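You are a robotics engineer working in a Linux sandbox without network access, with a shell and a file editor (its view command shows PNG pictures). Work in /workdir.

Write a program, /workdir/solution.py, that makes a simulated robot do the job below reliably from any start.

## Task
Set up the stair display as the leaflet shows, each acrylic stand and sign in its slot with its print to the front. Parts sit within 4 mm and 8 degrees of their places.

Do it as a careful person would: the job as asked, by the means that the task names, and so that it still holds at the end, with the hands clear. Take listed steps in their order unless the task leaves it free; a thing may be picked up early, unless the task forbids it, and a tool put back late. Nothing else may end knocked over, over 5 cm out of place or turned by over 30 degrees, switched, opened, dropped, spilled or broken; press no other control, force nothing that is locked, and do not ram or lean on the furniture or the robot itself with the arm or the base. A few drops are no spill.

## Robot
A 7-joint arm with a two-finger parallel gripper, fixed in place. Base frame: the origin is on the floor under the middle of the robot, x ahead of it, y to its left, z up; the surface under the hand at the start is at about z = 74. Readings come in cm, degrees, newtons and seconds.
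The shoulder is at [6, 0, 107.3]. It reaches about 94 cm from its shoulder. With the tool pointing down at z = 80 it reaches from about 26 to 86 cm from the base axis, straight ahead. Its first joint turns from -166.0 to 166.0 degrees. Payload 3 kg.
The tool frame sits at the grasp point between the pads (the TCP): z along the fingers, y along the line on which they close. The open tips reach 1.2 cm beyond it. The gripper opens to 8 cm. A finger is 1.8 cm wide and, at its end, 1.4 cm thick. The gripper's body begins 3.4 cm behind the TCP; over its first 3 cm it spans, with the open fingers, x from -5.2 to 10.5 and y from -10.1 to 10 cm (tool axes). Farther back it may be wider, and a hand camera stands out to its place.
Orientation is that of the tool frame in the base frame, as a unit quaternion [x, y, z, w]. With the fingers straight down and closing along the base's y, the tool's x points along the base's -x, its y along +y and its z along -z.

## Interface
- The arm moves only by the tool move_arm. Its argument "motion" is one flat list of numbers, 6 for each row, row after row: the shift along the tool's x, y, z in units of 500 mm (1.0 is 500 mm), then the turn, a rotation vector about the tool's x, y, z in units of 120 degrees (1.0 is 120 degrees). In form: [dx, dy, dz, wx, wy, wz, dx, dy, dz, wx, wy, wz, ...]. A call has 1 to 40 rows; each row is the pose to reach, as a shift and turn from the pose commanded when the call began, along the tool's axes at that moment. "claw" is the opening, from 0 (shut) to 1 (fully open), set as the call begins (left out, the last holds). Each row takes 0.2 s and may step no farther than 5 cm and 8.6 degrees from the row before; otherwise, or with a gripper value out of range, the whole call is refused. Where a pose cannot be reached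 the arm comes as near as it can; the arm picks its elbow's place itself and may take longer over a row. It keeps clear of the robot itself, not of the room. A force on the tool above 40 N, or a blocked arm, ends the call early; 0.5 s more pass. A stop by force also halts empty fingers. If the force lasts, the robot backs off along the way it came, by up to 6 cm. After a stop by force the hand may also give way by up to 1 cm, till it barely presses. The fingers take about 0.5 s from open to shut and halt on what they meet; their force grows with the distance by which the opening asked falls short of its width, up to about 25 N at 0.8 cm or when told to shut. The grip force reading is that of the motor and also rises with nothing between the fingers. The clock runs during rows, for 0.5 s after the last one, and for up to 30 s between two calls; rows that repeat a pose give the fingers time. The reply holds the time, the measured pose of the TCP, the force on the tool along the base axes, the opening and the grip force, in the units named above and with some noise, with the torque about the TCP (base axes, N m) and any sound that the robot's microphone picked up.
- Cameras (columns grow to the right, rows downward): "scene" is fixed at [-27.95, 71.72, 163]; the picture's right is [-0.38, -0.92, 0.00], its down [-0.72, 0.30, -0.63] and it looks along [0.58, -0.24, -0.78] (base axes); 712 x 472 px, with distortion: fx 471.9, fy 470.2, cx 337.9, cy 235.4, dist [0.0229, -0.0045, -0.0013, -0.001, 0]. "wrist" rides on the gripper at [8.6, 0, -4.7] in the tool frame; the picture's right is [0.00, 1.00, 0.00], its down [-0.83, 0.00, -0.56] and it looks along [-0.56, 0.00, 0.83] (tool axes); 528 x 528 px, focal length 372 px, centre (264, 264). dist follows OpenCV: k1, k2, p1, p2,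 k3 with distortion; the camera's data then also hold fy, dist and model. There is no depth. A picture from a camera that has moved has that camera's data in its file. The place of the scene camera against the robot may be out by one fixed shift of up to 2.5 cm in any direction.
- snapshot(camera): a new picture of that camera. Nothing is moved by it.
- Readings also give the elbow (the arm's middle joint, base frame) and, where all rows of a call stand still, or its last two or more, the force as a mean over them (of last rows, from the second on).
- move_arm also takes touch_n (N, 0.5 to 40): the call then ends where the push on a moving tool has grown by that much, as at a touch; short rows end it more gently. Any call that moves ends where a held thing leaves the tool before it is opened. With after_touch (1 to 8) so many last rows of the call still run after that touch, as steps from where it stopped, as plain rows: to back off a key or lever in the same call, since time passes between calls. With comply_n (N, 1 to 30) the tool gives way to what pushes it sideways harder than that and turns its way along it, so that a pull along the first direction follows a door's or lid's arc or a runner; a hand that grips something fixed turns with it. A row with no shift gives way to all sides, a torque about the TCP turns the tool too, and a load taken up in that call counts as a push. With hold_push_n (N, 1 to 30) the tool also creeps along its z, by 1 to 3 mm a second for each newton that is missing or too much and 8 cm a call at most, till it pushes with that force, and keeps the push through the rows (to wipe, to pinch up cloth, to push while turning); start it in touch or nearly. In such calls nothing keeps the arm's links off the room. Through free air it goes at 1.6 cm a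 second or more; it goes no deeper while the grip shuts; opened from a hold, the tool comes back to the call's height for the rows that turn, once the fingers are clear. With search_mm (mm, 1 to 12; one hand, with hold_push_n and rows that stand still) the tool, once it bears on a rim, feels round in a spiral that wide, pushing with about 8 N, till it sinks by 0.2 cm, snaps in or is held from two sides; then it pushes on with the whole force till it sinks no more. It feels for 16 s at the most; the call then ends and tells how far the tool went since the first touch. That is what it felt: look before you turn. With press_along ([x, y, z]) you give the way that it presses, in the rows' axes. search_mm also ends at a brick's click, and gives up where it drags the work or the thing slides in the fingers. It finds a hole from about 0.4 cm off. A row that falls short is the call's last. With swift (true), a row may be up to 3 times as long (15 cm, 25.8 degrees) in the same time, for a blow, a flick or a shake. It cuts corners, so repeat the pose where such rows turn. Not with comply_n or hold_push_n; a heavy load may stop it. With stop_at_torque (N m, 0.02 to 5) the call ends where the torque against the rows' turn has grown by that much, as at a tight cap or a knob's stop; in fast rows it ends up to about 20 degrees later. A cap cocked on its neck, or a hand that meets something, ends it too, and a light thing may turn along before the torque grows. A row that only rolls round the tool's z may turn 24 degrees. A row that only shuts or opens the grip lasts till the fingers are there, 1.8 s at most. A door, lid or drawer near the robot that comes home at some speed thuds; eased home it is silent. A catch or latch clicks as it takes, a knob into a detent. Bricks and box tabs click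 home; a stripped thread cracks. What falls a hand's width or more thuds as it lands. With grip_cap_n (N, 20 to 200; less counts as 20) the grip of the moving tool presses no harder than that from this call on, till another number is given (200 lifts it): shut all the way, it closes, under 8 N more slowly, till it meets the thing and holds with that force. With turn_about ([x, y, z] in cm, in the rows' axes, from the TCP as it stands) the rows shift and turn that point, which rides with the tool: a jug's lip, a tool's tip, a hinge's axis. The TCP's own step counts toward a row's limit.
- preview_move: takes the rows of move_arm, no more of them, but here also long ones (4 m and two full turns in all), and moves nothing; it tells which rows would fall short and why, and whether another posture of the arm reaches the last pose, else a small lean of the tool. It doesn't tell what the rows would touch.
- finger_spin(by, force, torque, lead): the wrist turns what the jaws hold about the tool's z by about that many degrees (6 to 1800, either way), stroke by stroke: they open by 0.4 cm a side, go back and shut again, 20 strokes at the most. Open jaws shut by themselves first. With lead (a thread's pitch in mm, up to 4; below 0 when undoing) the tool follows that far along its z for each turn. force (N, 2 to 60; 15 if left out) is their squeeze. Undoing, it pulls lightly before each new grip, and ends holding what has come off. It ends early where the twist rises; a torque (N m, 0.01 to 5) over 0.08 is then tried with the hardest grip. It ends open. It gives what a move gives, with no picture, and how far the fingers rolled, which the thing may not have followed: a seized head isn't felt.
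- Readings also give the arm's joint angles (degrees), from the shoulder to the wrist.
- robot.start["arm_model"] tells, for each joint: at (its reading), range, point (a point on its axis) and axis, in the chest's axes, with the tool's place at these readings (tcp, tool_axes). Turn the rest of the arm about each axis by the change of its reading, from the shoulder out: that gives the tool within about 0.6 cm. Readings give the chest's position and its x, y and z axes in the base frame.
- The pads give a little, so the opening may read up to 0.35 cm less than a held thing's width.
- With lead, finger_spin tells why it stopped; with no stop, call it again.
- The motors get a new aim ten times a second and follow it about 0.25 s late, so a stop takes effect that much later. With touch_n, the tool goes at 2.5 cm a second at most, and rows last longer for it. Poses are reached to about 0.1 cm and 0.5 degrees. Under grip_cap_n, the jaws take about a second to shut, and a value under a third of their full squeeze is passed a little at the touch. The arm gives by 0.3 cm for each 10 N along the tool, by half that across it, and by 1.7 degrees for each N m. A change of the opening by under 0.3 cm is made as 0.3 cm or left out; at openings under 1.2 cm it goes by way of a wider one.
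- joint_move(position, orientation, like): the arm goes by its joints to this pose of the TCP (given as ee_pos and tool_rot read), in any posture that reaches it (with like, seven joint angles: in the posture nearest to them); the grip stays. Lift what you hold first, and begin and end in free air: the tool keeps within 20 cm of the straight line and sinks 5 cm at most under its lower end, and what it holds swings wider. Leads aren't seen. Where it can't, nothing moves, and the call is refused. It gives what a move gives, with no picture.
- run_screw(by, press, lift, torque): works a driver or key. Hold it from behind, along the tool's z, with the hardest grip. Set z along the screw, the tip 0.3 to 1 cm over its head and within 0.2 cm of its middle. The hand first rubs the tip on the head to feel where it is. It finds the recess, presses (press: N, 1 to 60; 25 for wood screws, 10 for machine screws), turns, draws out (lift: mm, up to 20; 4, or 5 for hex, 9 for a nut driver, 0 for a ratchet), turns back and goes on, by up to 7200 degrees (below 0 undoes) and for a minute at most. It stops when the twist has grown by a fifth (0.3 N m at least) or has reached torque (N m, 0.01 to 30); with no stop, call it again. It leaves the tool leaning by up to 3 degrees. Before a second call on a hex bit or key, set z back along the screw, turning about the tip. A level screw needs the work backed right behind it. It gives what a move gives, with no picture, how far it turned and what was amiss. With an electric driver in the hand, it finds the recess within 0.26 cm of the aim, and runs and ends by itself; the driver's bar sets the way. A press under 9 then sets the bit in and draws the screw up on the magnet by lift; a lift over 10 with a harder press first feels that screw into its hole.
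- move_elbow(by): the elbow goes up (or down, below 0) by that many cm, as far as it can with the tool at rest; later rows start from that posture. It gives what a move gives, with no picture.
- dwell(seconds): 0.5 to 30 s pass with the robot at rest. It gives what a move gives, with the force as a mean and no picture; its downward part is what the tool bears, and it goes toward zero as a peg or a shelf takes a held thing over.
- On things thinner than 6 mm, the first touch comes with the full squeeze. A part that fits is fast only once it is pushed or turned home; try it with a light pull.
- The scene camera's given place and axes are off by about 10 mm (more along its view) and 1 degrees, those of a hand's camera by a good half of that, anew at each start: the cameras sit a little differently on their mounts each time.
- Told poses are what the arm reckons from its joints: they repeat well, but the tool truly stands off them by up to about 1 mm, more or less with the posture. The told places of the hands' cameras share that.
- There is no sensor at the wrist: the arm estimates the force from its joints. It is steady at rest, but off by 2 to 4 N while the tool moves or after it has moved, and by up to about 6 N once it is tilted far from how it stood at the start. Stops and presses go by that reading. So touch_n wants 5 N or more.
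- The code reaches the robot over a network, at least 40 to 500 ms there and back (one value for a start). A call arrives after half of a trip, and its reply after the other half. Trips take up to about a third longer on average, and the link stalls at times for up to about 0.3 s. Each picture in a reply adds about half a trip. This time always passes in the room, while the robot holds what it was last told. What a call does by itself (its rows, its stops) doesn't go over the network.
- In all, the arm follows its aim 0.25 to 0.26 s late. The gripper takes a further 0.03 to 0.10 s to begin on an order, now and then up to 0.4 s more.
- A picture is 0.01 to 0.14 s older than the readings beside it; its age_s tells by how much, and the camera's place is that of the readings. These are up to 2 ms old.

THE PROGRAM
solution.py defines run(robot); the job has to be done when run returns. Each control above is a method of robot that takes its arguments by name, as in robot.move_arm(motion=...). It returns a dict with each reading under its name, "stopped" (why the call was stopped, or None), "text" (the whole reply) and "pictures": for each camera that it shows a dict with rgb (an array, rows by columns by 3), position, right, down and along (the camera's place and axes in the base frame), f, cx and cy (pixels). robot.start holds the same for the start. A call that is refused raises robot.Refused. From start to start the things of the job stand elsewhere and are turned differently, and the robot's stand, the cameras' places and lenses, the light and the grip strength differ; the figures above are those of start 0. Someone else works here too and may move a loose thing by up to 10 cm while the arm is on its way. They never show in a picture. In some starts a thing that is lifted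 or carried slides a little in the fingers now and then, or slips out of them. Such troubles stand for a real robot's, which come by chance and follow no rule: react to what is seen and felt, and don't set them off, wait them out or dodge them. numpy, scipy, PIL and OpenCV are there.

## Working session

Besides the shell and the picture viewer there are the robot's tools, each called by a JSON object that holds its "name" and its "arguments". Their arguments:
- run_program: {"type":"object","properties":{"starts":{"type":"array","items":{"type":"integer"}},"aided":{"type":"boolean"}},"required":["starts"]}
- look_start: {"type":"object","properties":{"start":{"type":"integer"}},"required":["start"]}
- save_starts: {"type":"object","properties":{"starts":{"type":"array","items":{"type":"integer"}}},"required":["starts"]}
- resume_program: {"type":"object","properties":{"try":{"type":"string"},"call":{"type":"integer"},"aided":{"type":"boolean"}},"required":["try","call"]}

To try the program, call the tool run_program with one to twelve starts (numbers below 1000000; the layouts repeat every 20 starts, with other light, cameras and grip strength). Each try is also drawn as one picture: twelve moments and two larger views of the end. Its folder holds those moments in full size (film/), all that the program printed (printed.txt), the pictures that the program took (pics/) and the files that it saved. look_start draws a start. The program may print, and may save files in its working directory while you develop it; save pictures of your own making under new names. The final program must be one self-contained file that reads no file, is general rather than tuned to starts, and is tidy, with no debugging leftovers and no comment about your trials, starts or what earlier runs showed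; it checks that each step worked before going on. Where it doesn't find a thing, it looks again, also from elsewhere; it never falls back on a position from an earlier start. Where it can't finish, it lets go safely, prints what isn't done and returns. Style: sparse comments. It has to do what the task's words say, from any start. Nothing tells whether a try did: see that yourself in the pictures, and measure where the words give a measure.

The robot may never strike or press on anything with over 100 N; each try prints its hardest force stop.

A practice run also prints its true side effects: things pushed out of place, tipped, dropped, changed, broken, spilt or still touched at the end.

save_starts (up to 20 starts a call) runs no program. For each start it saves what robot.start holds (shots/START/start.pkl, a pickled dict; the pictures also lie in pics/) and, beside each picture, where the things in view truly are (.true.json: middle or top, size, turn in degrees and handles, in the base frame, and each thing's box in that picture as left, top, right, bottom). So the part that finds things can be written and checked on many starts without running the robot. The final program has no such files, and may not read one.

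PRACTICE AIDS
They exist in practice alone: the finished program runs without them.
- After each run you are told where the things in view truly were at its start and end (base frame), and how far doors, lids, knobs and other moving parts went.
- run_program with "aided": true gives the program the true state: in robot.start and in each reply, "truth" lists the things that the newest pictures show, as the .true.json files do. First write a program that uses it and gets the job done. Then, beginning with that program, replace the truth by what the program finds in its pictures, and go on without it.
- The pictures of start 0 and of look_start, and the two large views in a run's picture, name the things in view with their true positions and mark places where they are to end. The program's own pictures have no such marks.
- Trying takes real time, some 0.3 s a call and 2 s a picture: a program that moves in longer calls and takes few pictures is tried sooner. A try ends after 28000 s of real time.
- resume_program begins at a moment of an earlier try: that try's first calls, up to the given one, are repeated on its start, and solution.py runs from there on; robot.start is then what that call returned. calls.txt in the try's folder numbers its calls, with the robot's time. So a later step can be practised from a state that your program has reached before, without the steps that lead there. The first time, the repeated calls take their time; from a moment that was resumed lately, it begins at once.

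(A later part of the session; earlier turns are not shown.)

View /workdir/runs/011_start2/film.png

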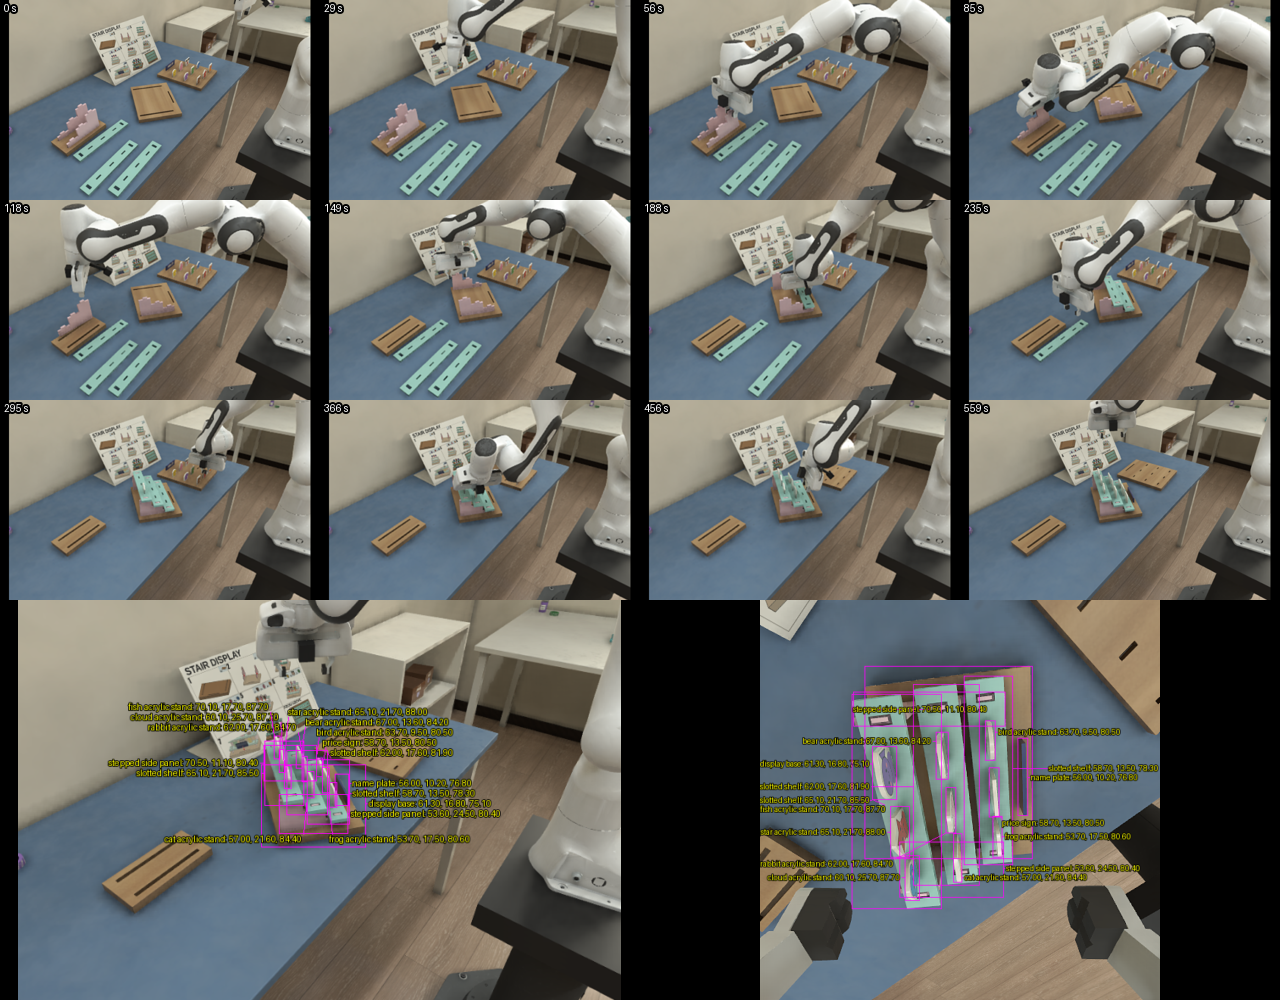

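```bash
cd /workdir && cat > dev/lg.sh <<'E'
#!/bin/bash
# lg.sh run [grep-v pattern]
cat /workdir/runs/$1*/log.txt | cut -c1-190 | sed 's/stopped in row/row/; s/the force on the tool changed by as much a\?/touch/; s/  */ /g; s/\[ /[/g; s/ \]/]/g' | grep -v -E "${2:-^$}"
E
chmod +x dev/lg.sh; dev/lg.sh 011_start2 'fit (base|tray)|truth|detect' | sed -n '78,200p'; python3 dev/shot.py 011_start2 a 12,21,25,26,37,41 1.3 3
```

```text
[178 326s p43] picked gap 0.49 q [-1. 25. -7. 130. 6. 26. -108.]
[180 329s p44] fit fish+0 v1 q0.65/0.65 n65 [0.02 -0.03 0.08] [0.2 0.4 0.]
[183 333s p45] fit fish+0 v1 q0.64/0.64 n66 [-0.04 0. 0.07] [-0. 0.5 0.]
[185 338s p45] stop: row 11: touch [] [70.14, 17.8, 89.34] [1.3, -0.3, 0.3] 0.49
[186 339s p45] insert True left 0.25 of 1.0 off [0.08 0.] [0.4 0.1 6.9]
[189 343s p46] fit fish+0 v1 q0.73/0.73 n55 [-0. -0.01 -0.] [-0.1 0. -0.2]
[190 343s p46] STEP cat c1.4 w0.5 tcp[-1.1 5.5 0.] tilt30/30 -> ('shelf', 1, 0) True rel0.0/0
[192 347s p47] fit cat+0 v1 q0.87/0.87 n44 [-0. -0. 0.01] [0. -0.3 -0.2]
[196 354s p47] picked gap 0.49 q [14. 27. -39. 136. -51. 14. -66.]
[198 359s p48] fit cat+0 v1 q0.71/0.71 n47 [-0.06 -0.03 0.25] [-0. 1.1 -0.4]
[201 363s p49] fit cat+0 v1 q0.72/0.72 n48 [-0.02 -0.02 0.03] [0.1 0.2 -0.4]
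[203 366s p49] stop: row 6: touch [] [55.95, 22.43, 87.89] [0.7, -1.1, 1.6] 0.49
[204 368s p49] stop: row 5: touch [] [55.97, 22.47, 87.88] [0.2, -0.1, 2.3] 0.49
[204 368s p49] insert False left 1.3 of 1.0 off [0.65 -0.06] [0.2 -0.1 2.3]
[208 373s p49] stop: row 5: touch [] [55.89, 22.47, 87.86] [-1.7, 0.3, 1.5] 0.49
[209 374s p49] stop: row 5: touch [] [55.92, 22.5, 87.85] [-1.1, 0.2, 1.6] 0.49
[209 374s p49] insert False left 1.27 of 1.0 off [0.58 -0.05] [-1.1 0.2 1.6]
[213 380s p49] stop: row 11: touch [] [56.07, 22.41, 86.9] [1.5, -0.7, -0.2] 0.49
[214 382s p49] stop: row 4: touch [] [56.04, 22.45, 86.87] [0.6, -1.0, 1.5] 0.49
[214 382s p49] insert True left 0.29 of 1.0 off [0.12 -0.08] [0.6 -1. 1.5]
[217 385s p50] fit cat+0 v1 q0.89/0.89 n45 [-0.03 0.03 0.05] [-0.2 -0.3 0.8]
[218 385s p50] STEP rabbit c1.8 w0.5 tcp[0.7 6.2 0.] tilt15/15 -> ('shelf', 1, 1) True rel0.4/0
[220 394s p51] fit rabbit+0 v1 q0.76/0.76 n54 [0.02 -0.01 0.02] [-0.1 0.1 -0.1]
[224 401s p51] picked gap 0.43 q [7. 40. -28. 102. 40. 54. 42.]
[226 405s p52] fit rabbit+0 v1 q0.74/0.74 n50 [-0.01 -0.05 0.05] [0.1 -0.2 -0.]
[229 409s p53] fit rabbit+0 v1 q0.77/0.77 n51 [-0.02 0.01 0.02] [0.1 0.6 0.2]
[231 413s p53] insert True left 0.01 of 0.6 off [0.02 0.03] [-0.9 1.1 -0.9]
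[234 416s p54] fit rabbit+0 v1 q0.85/0.85 n52 [0.04 0.02 0.08] [0.3 0.2 0.1]
[235 416s p54] STEP bear c2.5 w0.5 tcp[0.4 5.1 0.] tilt15/15 -> ('shelf', 1, 2) True rel0.5/4
[237 420s p55] fit bear+0 v1 q0.87/0.87 n58 [-0.01 0. -0.01] [0.2 -0. -0.]
[241 426s p55] picked gap 0.49 q [17. 20. -29. 138. 43. 36. 36.]
[243 430s p56] fit bear+0 v1 q0.80/0.80 n71 [-0.05 -0.02 0.19] [0. 0.4 0.1]
[246 434s p57] fit bear+0 v1 q0.80/0.80 n72 [-0.02 -0. -0.08] [0.1 -0.1 -0.]
[248 438s p57] insert True left 0.02 of 0.5 off [0.04 -0.04] [-0.7 -0.1 0.2]
[251 441s p58] fit bear+0 v1 q0.78/0.78 n60 [0.02 0.01 0.05] [0.4 0.3 0.]
[252 441s p58] STEP frog c2.9 w4.1 tcp[0. 3.5 -0.] tilt15/15 -> ('shelf', 0, 0) True rel0.0/0
[254 445s p59] fit frog+0 v1 q0.69/0.69 n66 [0. -0.01 0.01] [0.4 0. -0.]
[258 452s p59] picked gap 4.1 q [-8. 28. -5. 130. 44. 10. -59.]
[260 456s p60] fit frog+0 v1 q0.65/0.65 n51 [0.05 -0.02 0.07] [-0.1 1.3 -0.1]
[263 460s p61] fit frog+0 v1 q0.74/0.74 n53 [0.02 0. -0.01] [-0.1 0.6 0.]
[265 465s p61] stop: row 11: touch [] [53.73, 17.66, 81.28] [0.3, -0.9, 0.2] 4.1
[265 465s p61] insert True left 0.07 of 1.0 off [-0.04 -0.01] [0.3 -0.9 0.2]
[268 468s p62] fit frog+0 v1 q0.87/0.87 n66 [-0.01 0.02 0.02] [1.3 0.1 -0.]
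[269 468s p62] STEP bird c2.3 w4.1 tcp[0. 3.6 -0.] tilt15/15 -> ('shelf', 0, 2) True rel0.0/0
[271 472s p63] fit bird+0 v1 q0.71/0.71 n60 [-0. -0.01 0.01] [0. -0.1 -0.1]
[275 479s p63] picked gap 4.07 q [7. 34. -11. 122. 35. 12. -40.]
[277 482s p64] fit bird+0 v1 q0.65/0.65 n59 [-0.01 -0.03 0.08] [0.1 1.7 0.]
[280 486s p65] fit bird+0 v1 q0.76/0.76 n57 [0.01 -0. 0.03] [0.1 1. -0.]
[282 490s p65] stop: row 11: touch [] [63.79, 9.75, 81.35] [-0.3, -0.9, 0.8] 4.07
[282 490s p65] insert True left 0.14 of 1.0 off [0.02 0.] [-0.3 -0.9 0.8]
[285 494s p66] fit bird+0 v1 q0.82/0.82 n60 [0.01 -0.03 0.02] [0.5 0.1 -0.1]
[286 494s p66] STEP price c2.6 w4.8 tcp[0. 5.5 0.] tilt8/8 -> ('shelf', 0, 1) True rel0.0/0
[288 498s p67] fit price+0 v1 q0.88/0.88 n72 [0. -0.01 0.01] [0. 0. -0.]
[292 504s p67] picked gap 4.71 q [-5. 38. -17. 107. 26. 31. -44.]
[294 508s p68] fit price+0 v1 q0.75/0.75 n77 [-0.01 -0.02 0.05] [0.2 -1.6 -0.1]
[297 513s p69] fit price+0 v1 q0.76/0.76 n75 [-0.02 -0. 0.01] [0. -0.1 0.1]
[299 518s p69] insert True left 0.04 of 1.0 off [-0.02 -0.] [0.7 -0.9 1.6]
[302 520s p70] fit price+0 v1 q0.87/0.87 n72 [0.01 -0.01 0.01] [0.2 -0. 0.1]
[303 520s p70] STEP name plate c5.6 w0.5 tcp[0. 3.8 0.] tilt0/10 -> front True rel0.7/10
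[305 525s p71] fit name plate+0 v1 q0.61/0.61 n106 [0. -0.01 -0.] [-0.2 -0.1 0.]
[309 532s p71] picked gap 0.43 q [-8. 46. -4. 90. 5. 44. -110.]
[311 535s p72] fit name plate+0 v1 q0.63/0.63 n66 [0.04 -0.04 0.03] [0.4 -0.4 -0.1]
[314 540s p73] fit name plate+0 v1 q0.62/0.62 n66 [-0.03 -0. 0.05] [-0.1 0.2 -0.1]
[316 544s p73] stop: row 6: touch [] [55.61, 9.91, 79.74] [0.6, 0.4, -0.5] 0.43
[317 545s p73] insert True left 0.06 of 0.49 off [0. -0.04] [0.8 0.3 0.1]
[320 549s p74] fit name plate+0 v1 q0.66/0.66 n55 [0.01 0.02 -0.1] [-0.1 -0.6 0.]
[320 549s p74] INSPECT
[324 557s p76] fit side panel+0 v2 q0.76/0.76 n53 [0.04 0.01 -0.03] [-0.2 -0. -0.]
[324 557s p76] fit side panel+0 v2 q0.82/0.82 n37 [0.03 0.03 -0.04] [-0.5 -0.3 -0.1]
[324 557s p76] fit shelf+0 v2 q0.64/0.64 n465 [0.03 0.02 -0.] [-0.6 -0.1 -0.1]
[324 557s p76] fit shelf+0 v2 q0.66/0.66 n467 [0.02 -0.02 -0.] [-0.4 -0.1 -0.1]
[324 557s p76] fit shelf+0 v2 q0.61/0.61 n461 [-0.07 -0. -0.02] [-0.6 0. -0.]
[324 557s p76] fit cloud+0 v2 q0.71/0.71 n120 [-0.07 -0.01 0.04] [0.6 0.1 0.]
[324 557s p76] fit star+0 v2 q0.70/0.70 n139 [-0.06 -0.02 0.05] [0.2 -0.1 -0.1]
[324 557s p76] fit fish+0 v2 q0.78/0.78 n136 [-0.08 -0.02 0.01] [0.3 -0.1 0.]
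[324 557s p76] fit cat+0 v2 q0.70/0.70 n138 [0. 0.05 -0.04] [0. -0.3 0.2]
[324 557s p76] fit rabbit+0 v2 q0.76/0.76 n134 [0.03 0.03 0.07] [0.1 0.1 -0.1]
[324 557s p76] fit bear+0 v2 q0.76/0.76 n116 [0.03 0.03 -0.] [0.2 0.2 -0.]
[324 557s p76] fit frog+0 v2 q0.75/0.75 n134 [-0.02 -0.01 0.01] [0.1 0.6 0.]
[324 557s p76] fit price+0 v2 q0.76/0.76 n153 [0.04 -0.01 0.01] [-0.1 0. -0.]
[324 557s p76] fit bird+0 v2 q0.80/0.80 n109 [0.04 -0.02 0.01] [0.1 0. -0.1]
[324 557s p76] fit name plate+0 v2 q0.74/0.74 n128 [-0.01 0.02 -0.17] [-0.4 -0.2 -0.1]
[325 559s p76] PRINT The display is set up.
[325 559s p76] real 580 cpu 29
```

View /workdir/v/a.png

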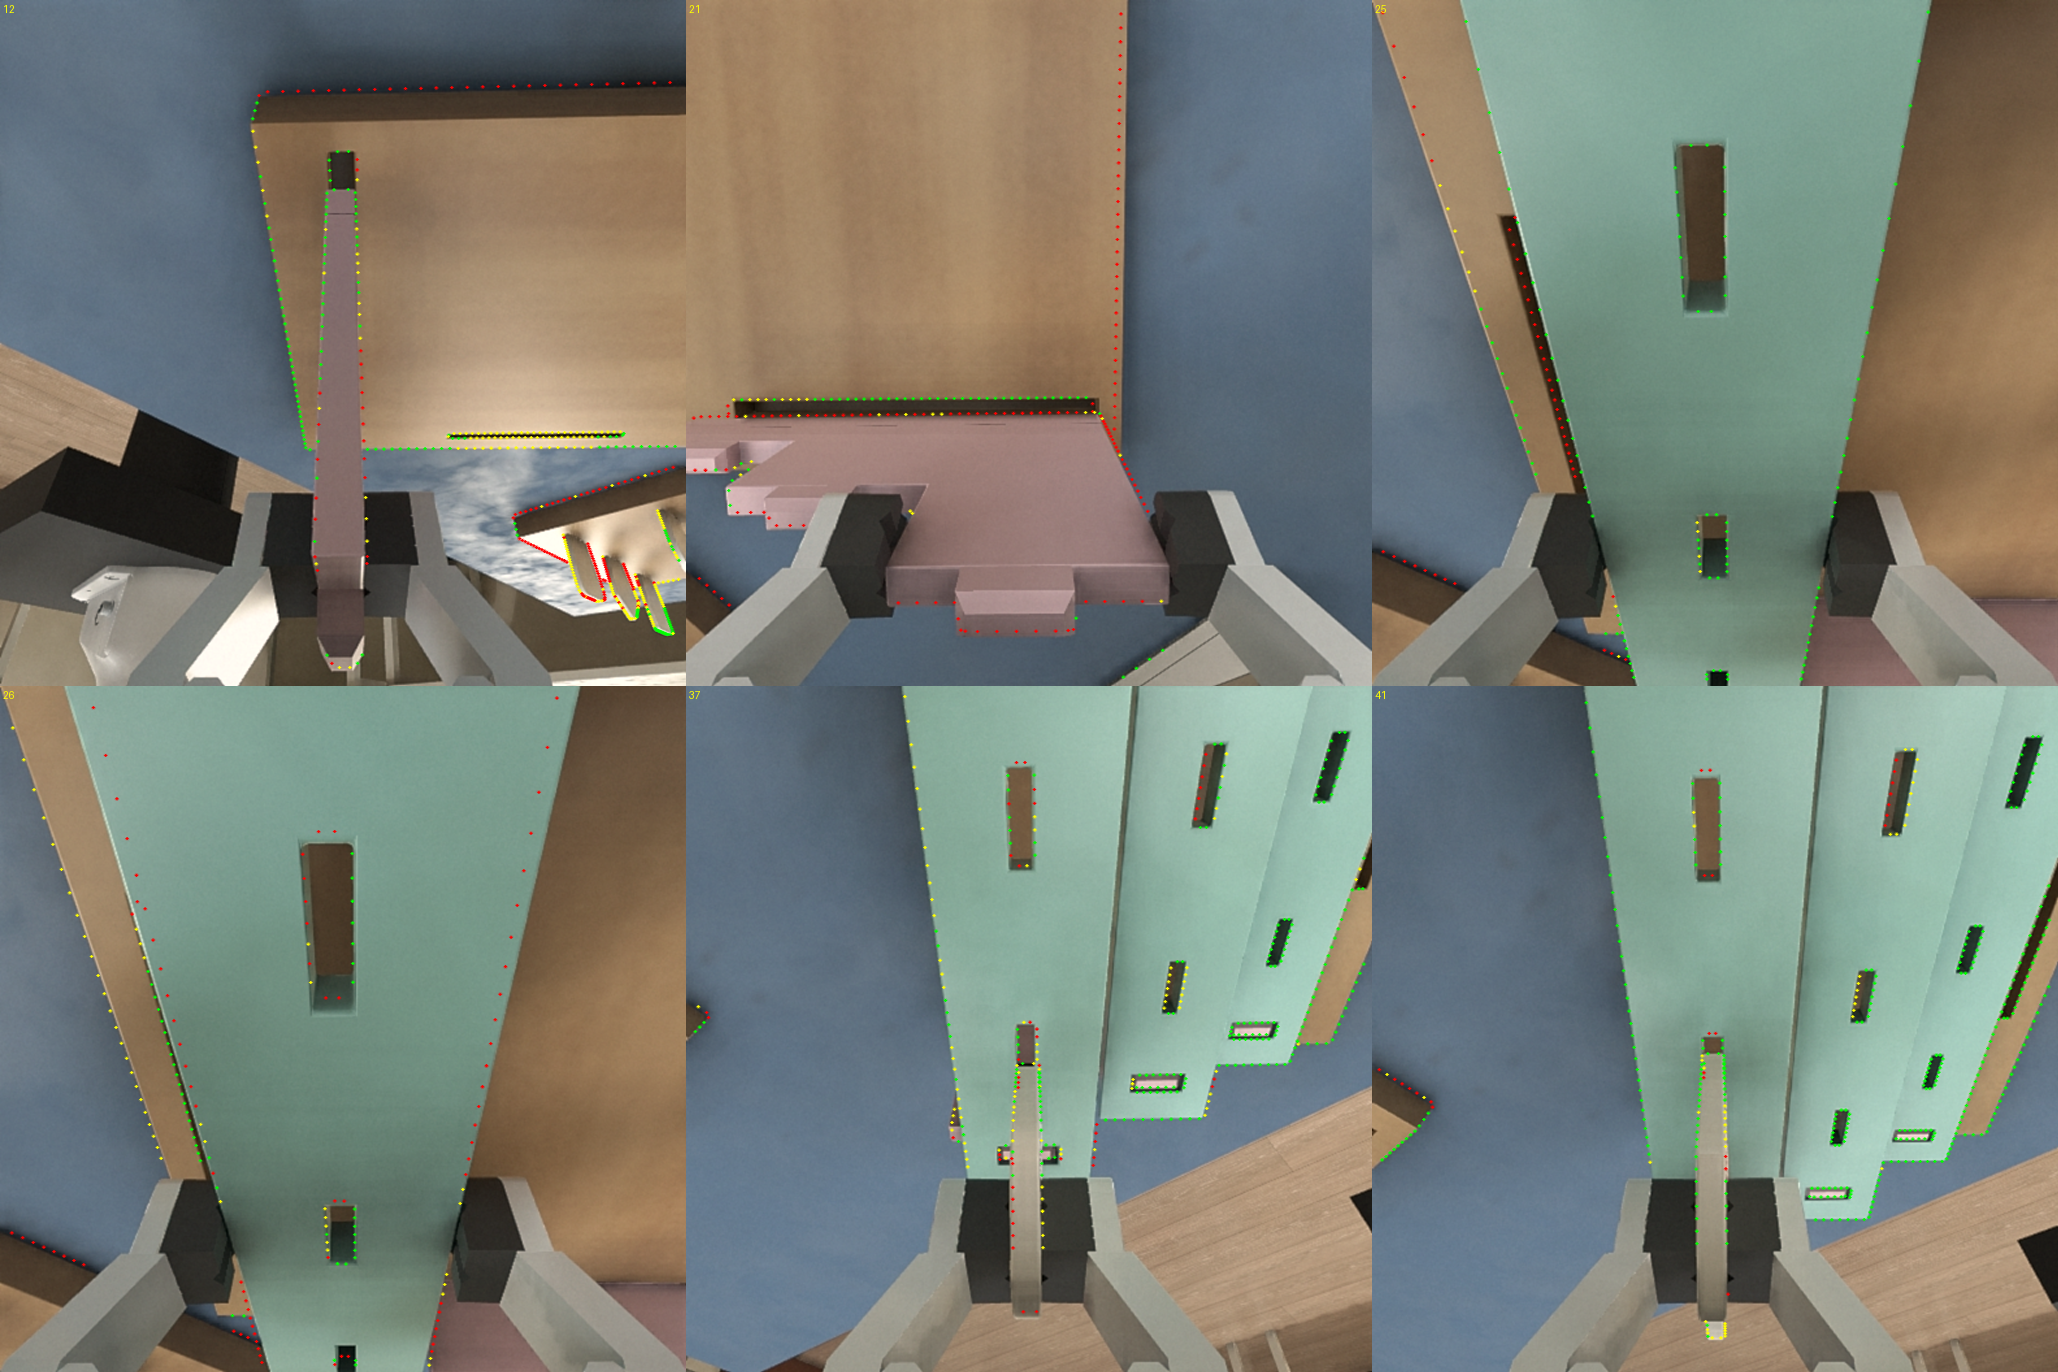

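```bash
cd /workdir && python3 dev/shot.py 011_start2 a 24,25,26,27 2.6 4 0,0,200,528
```

```text
(no output)
```

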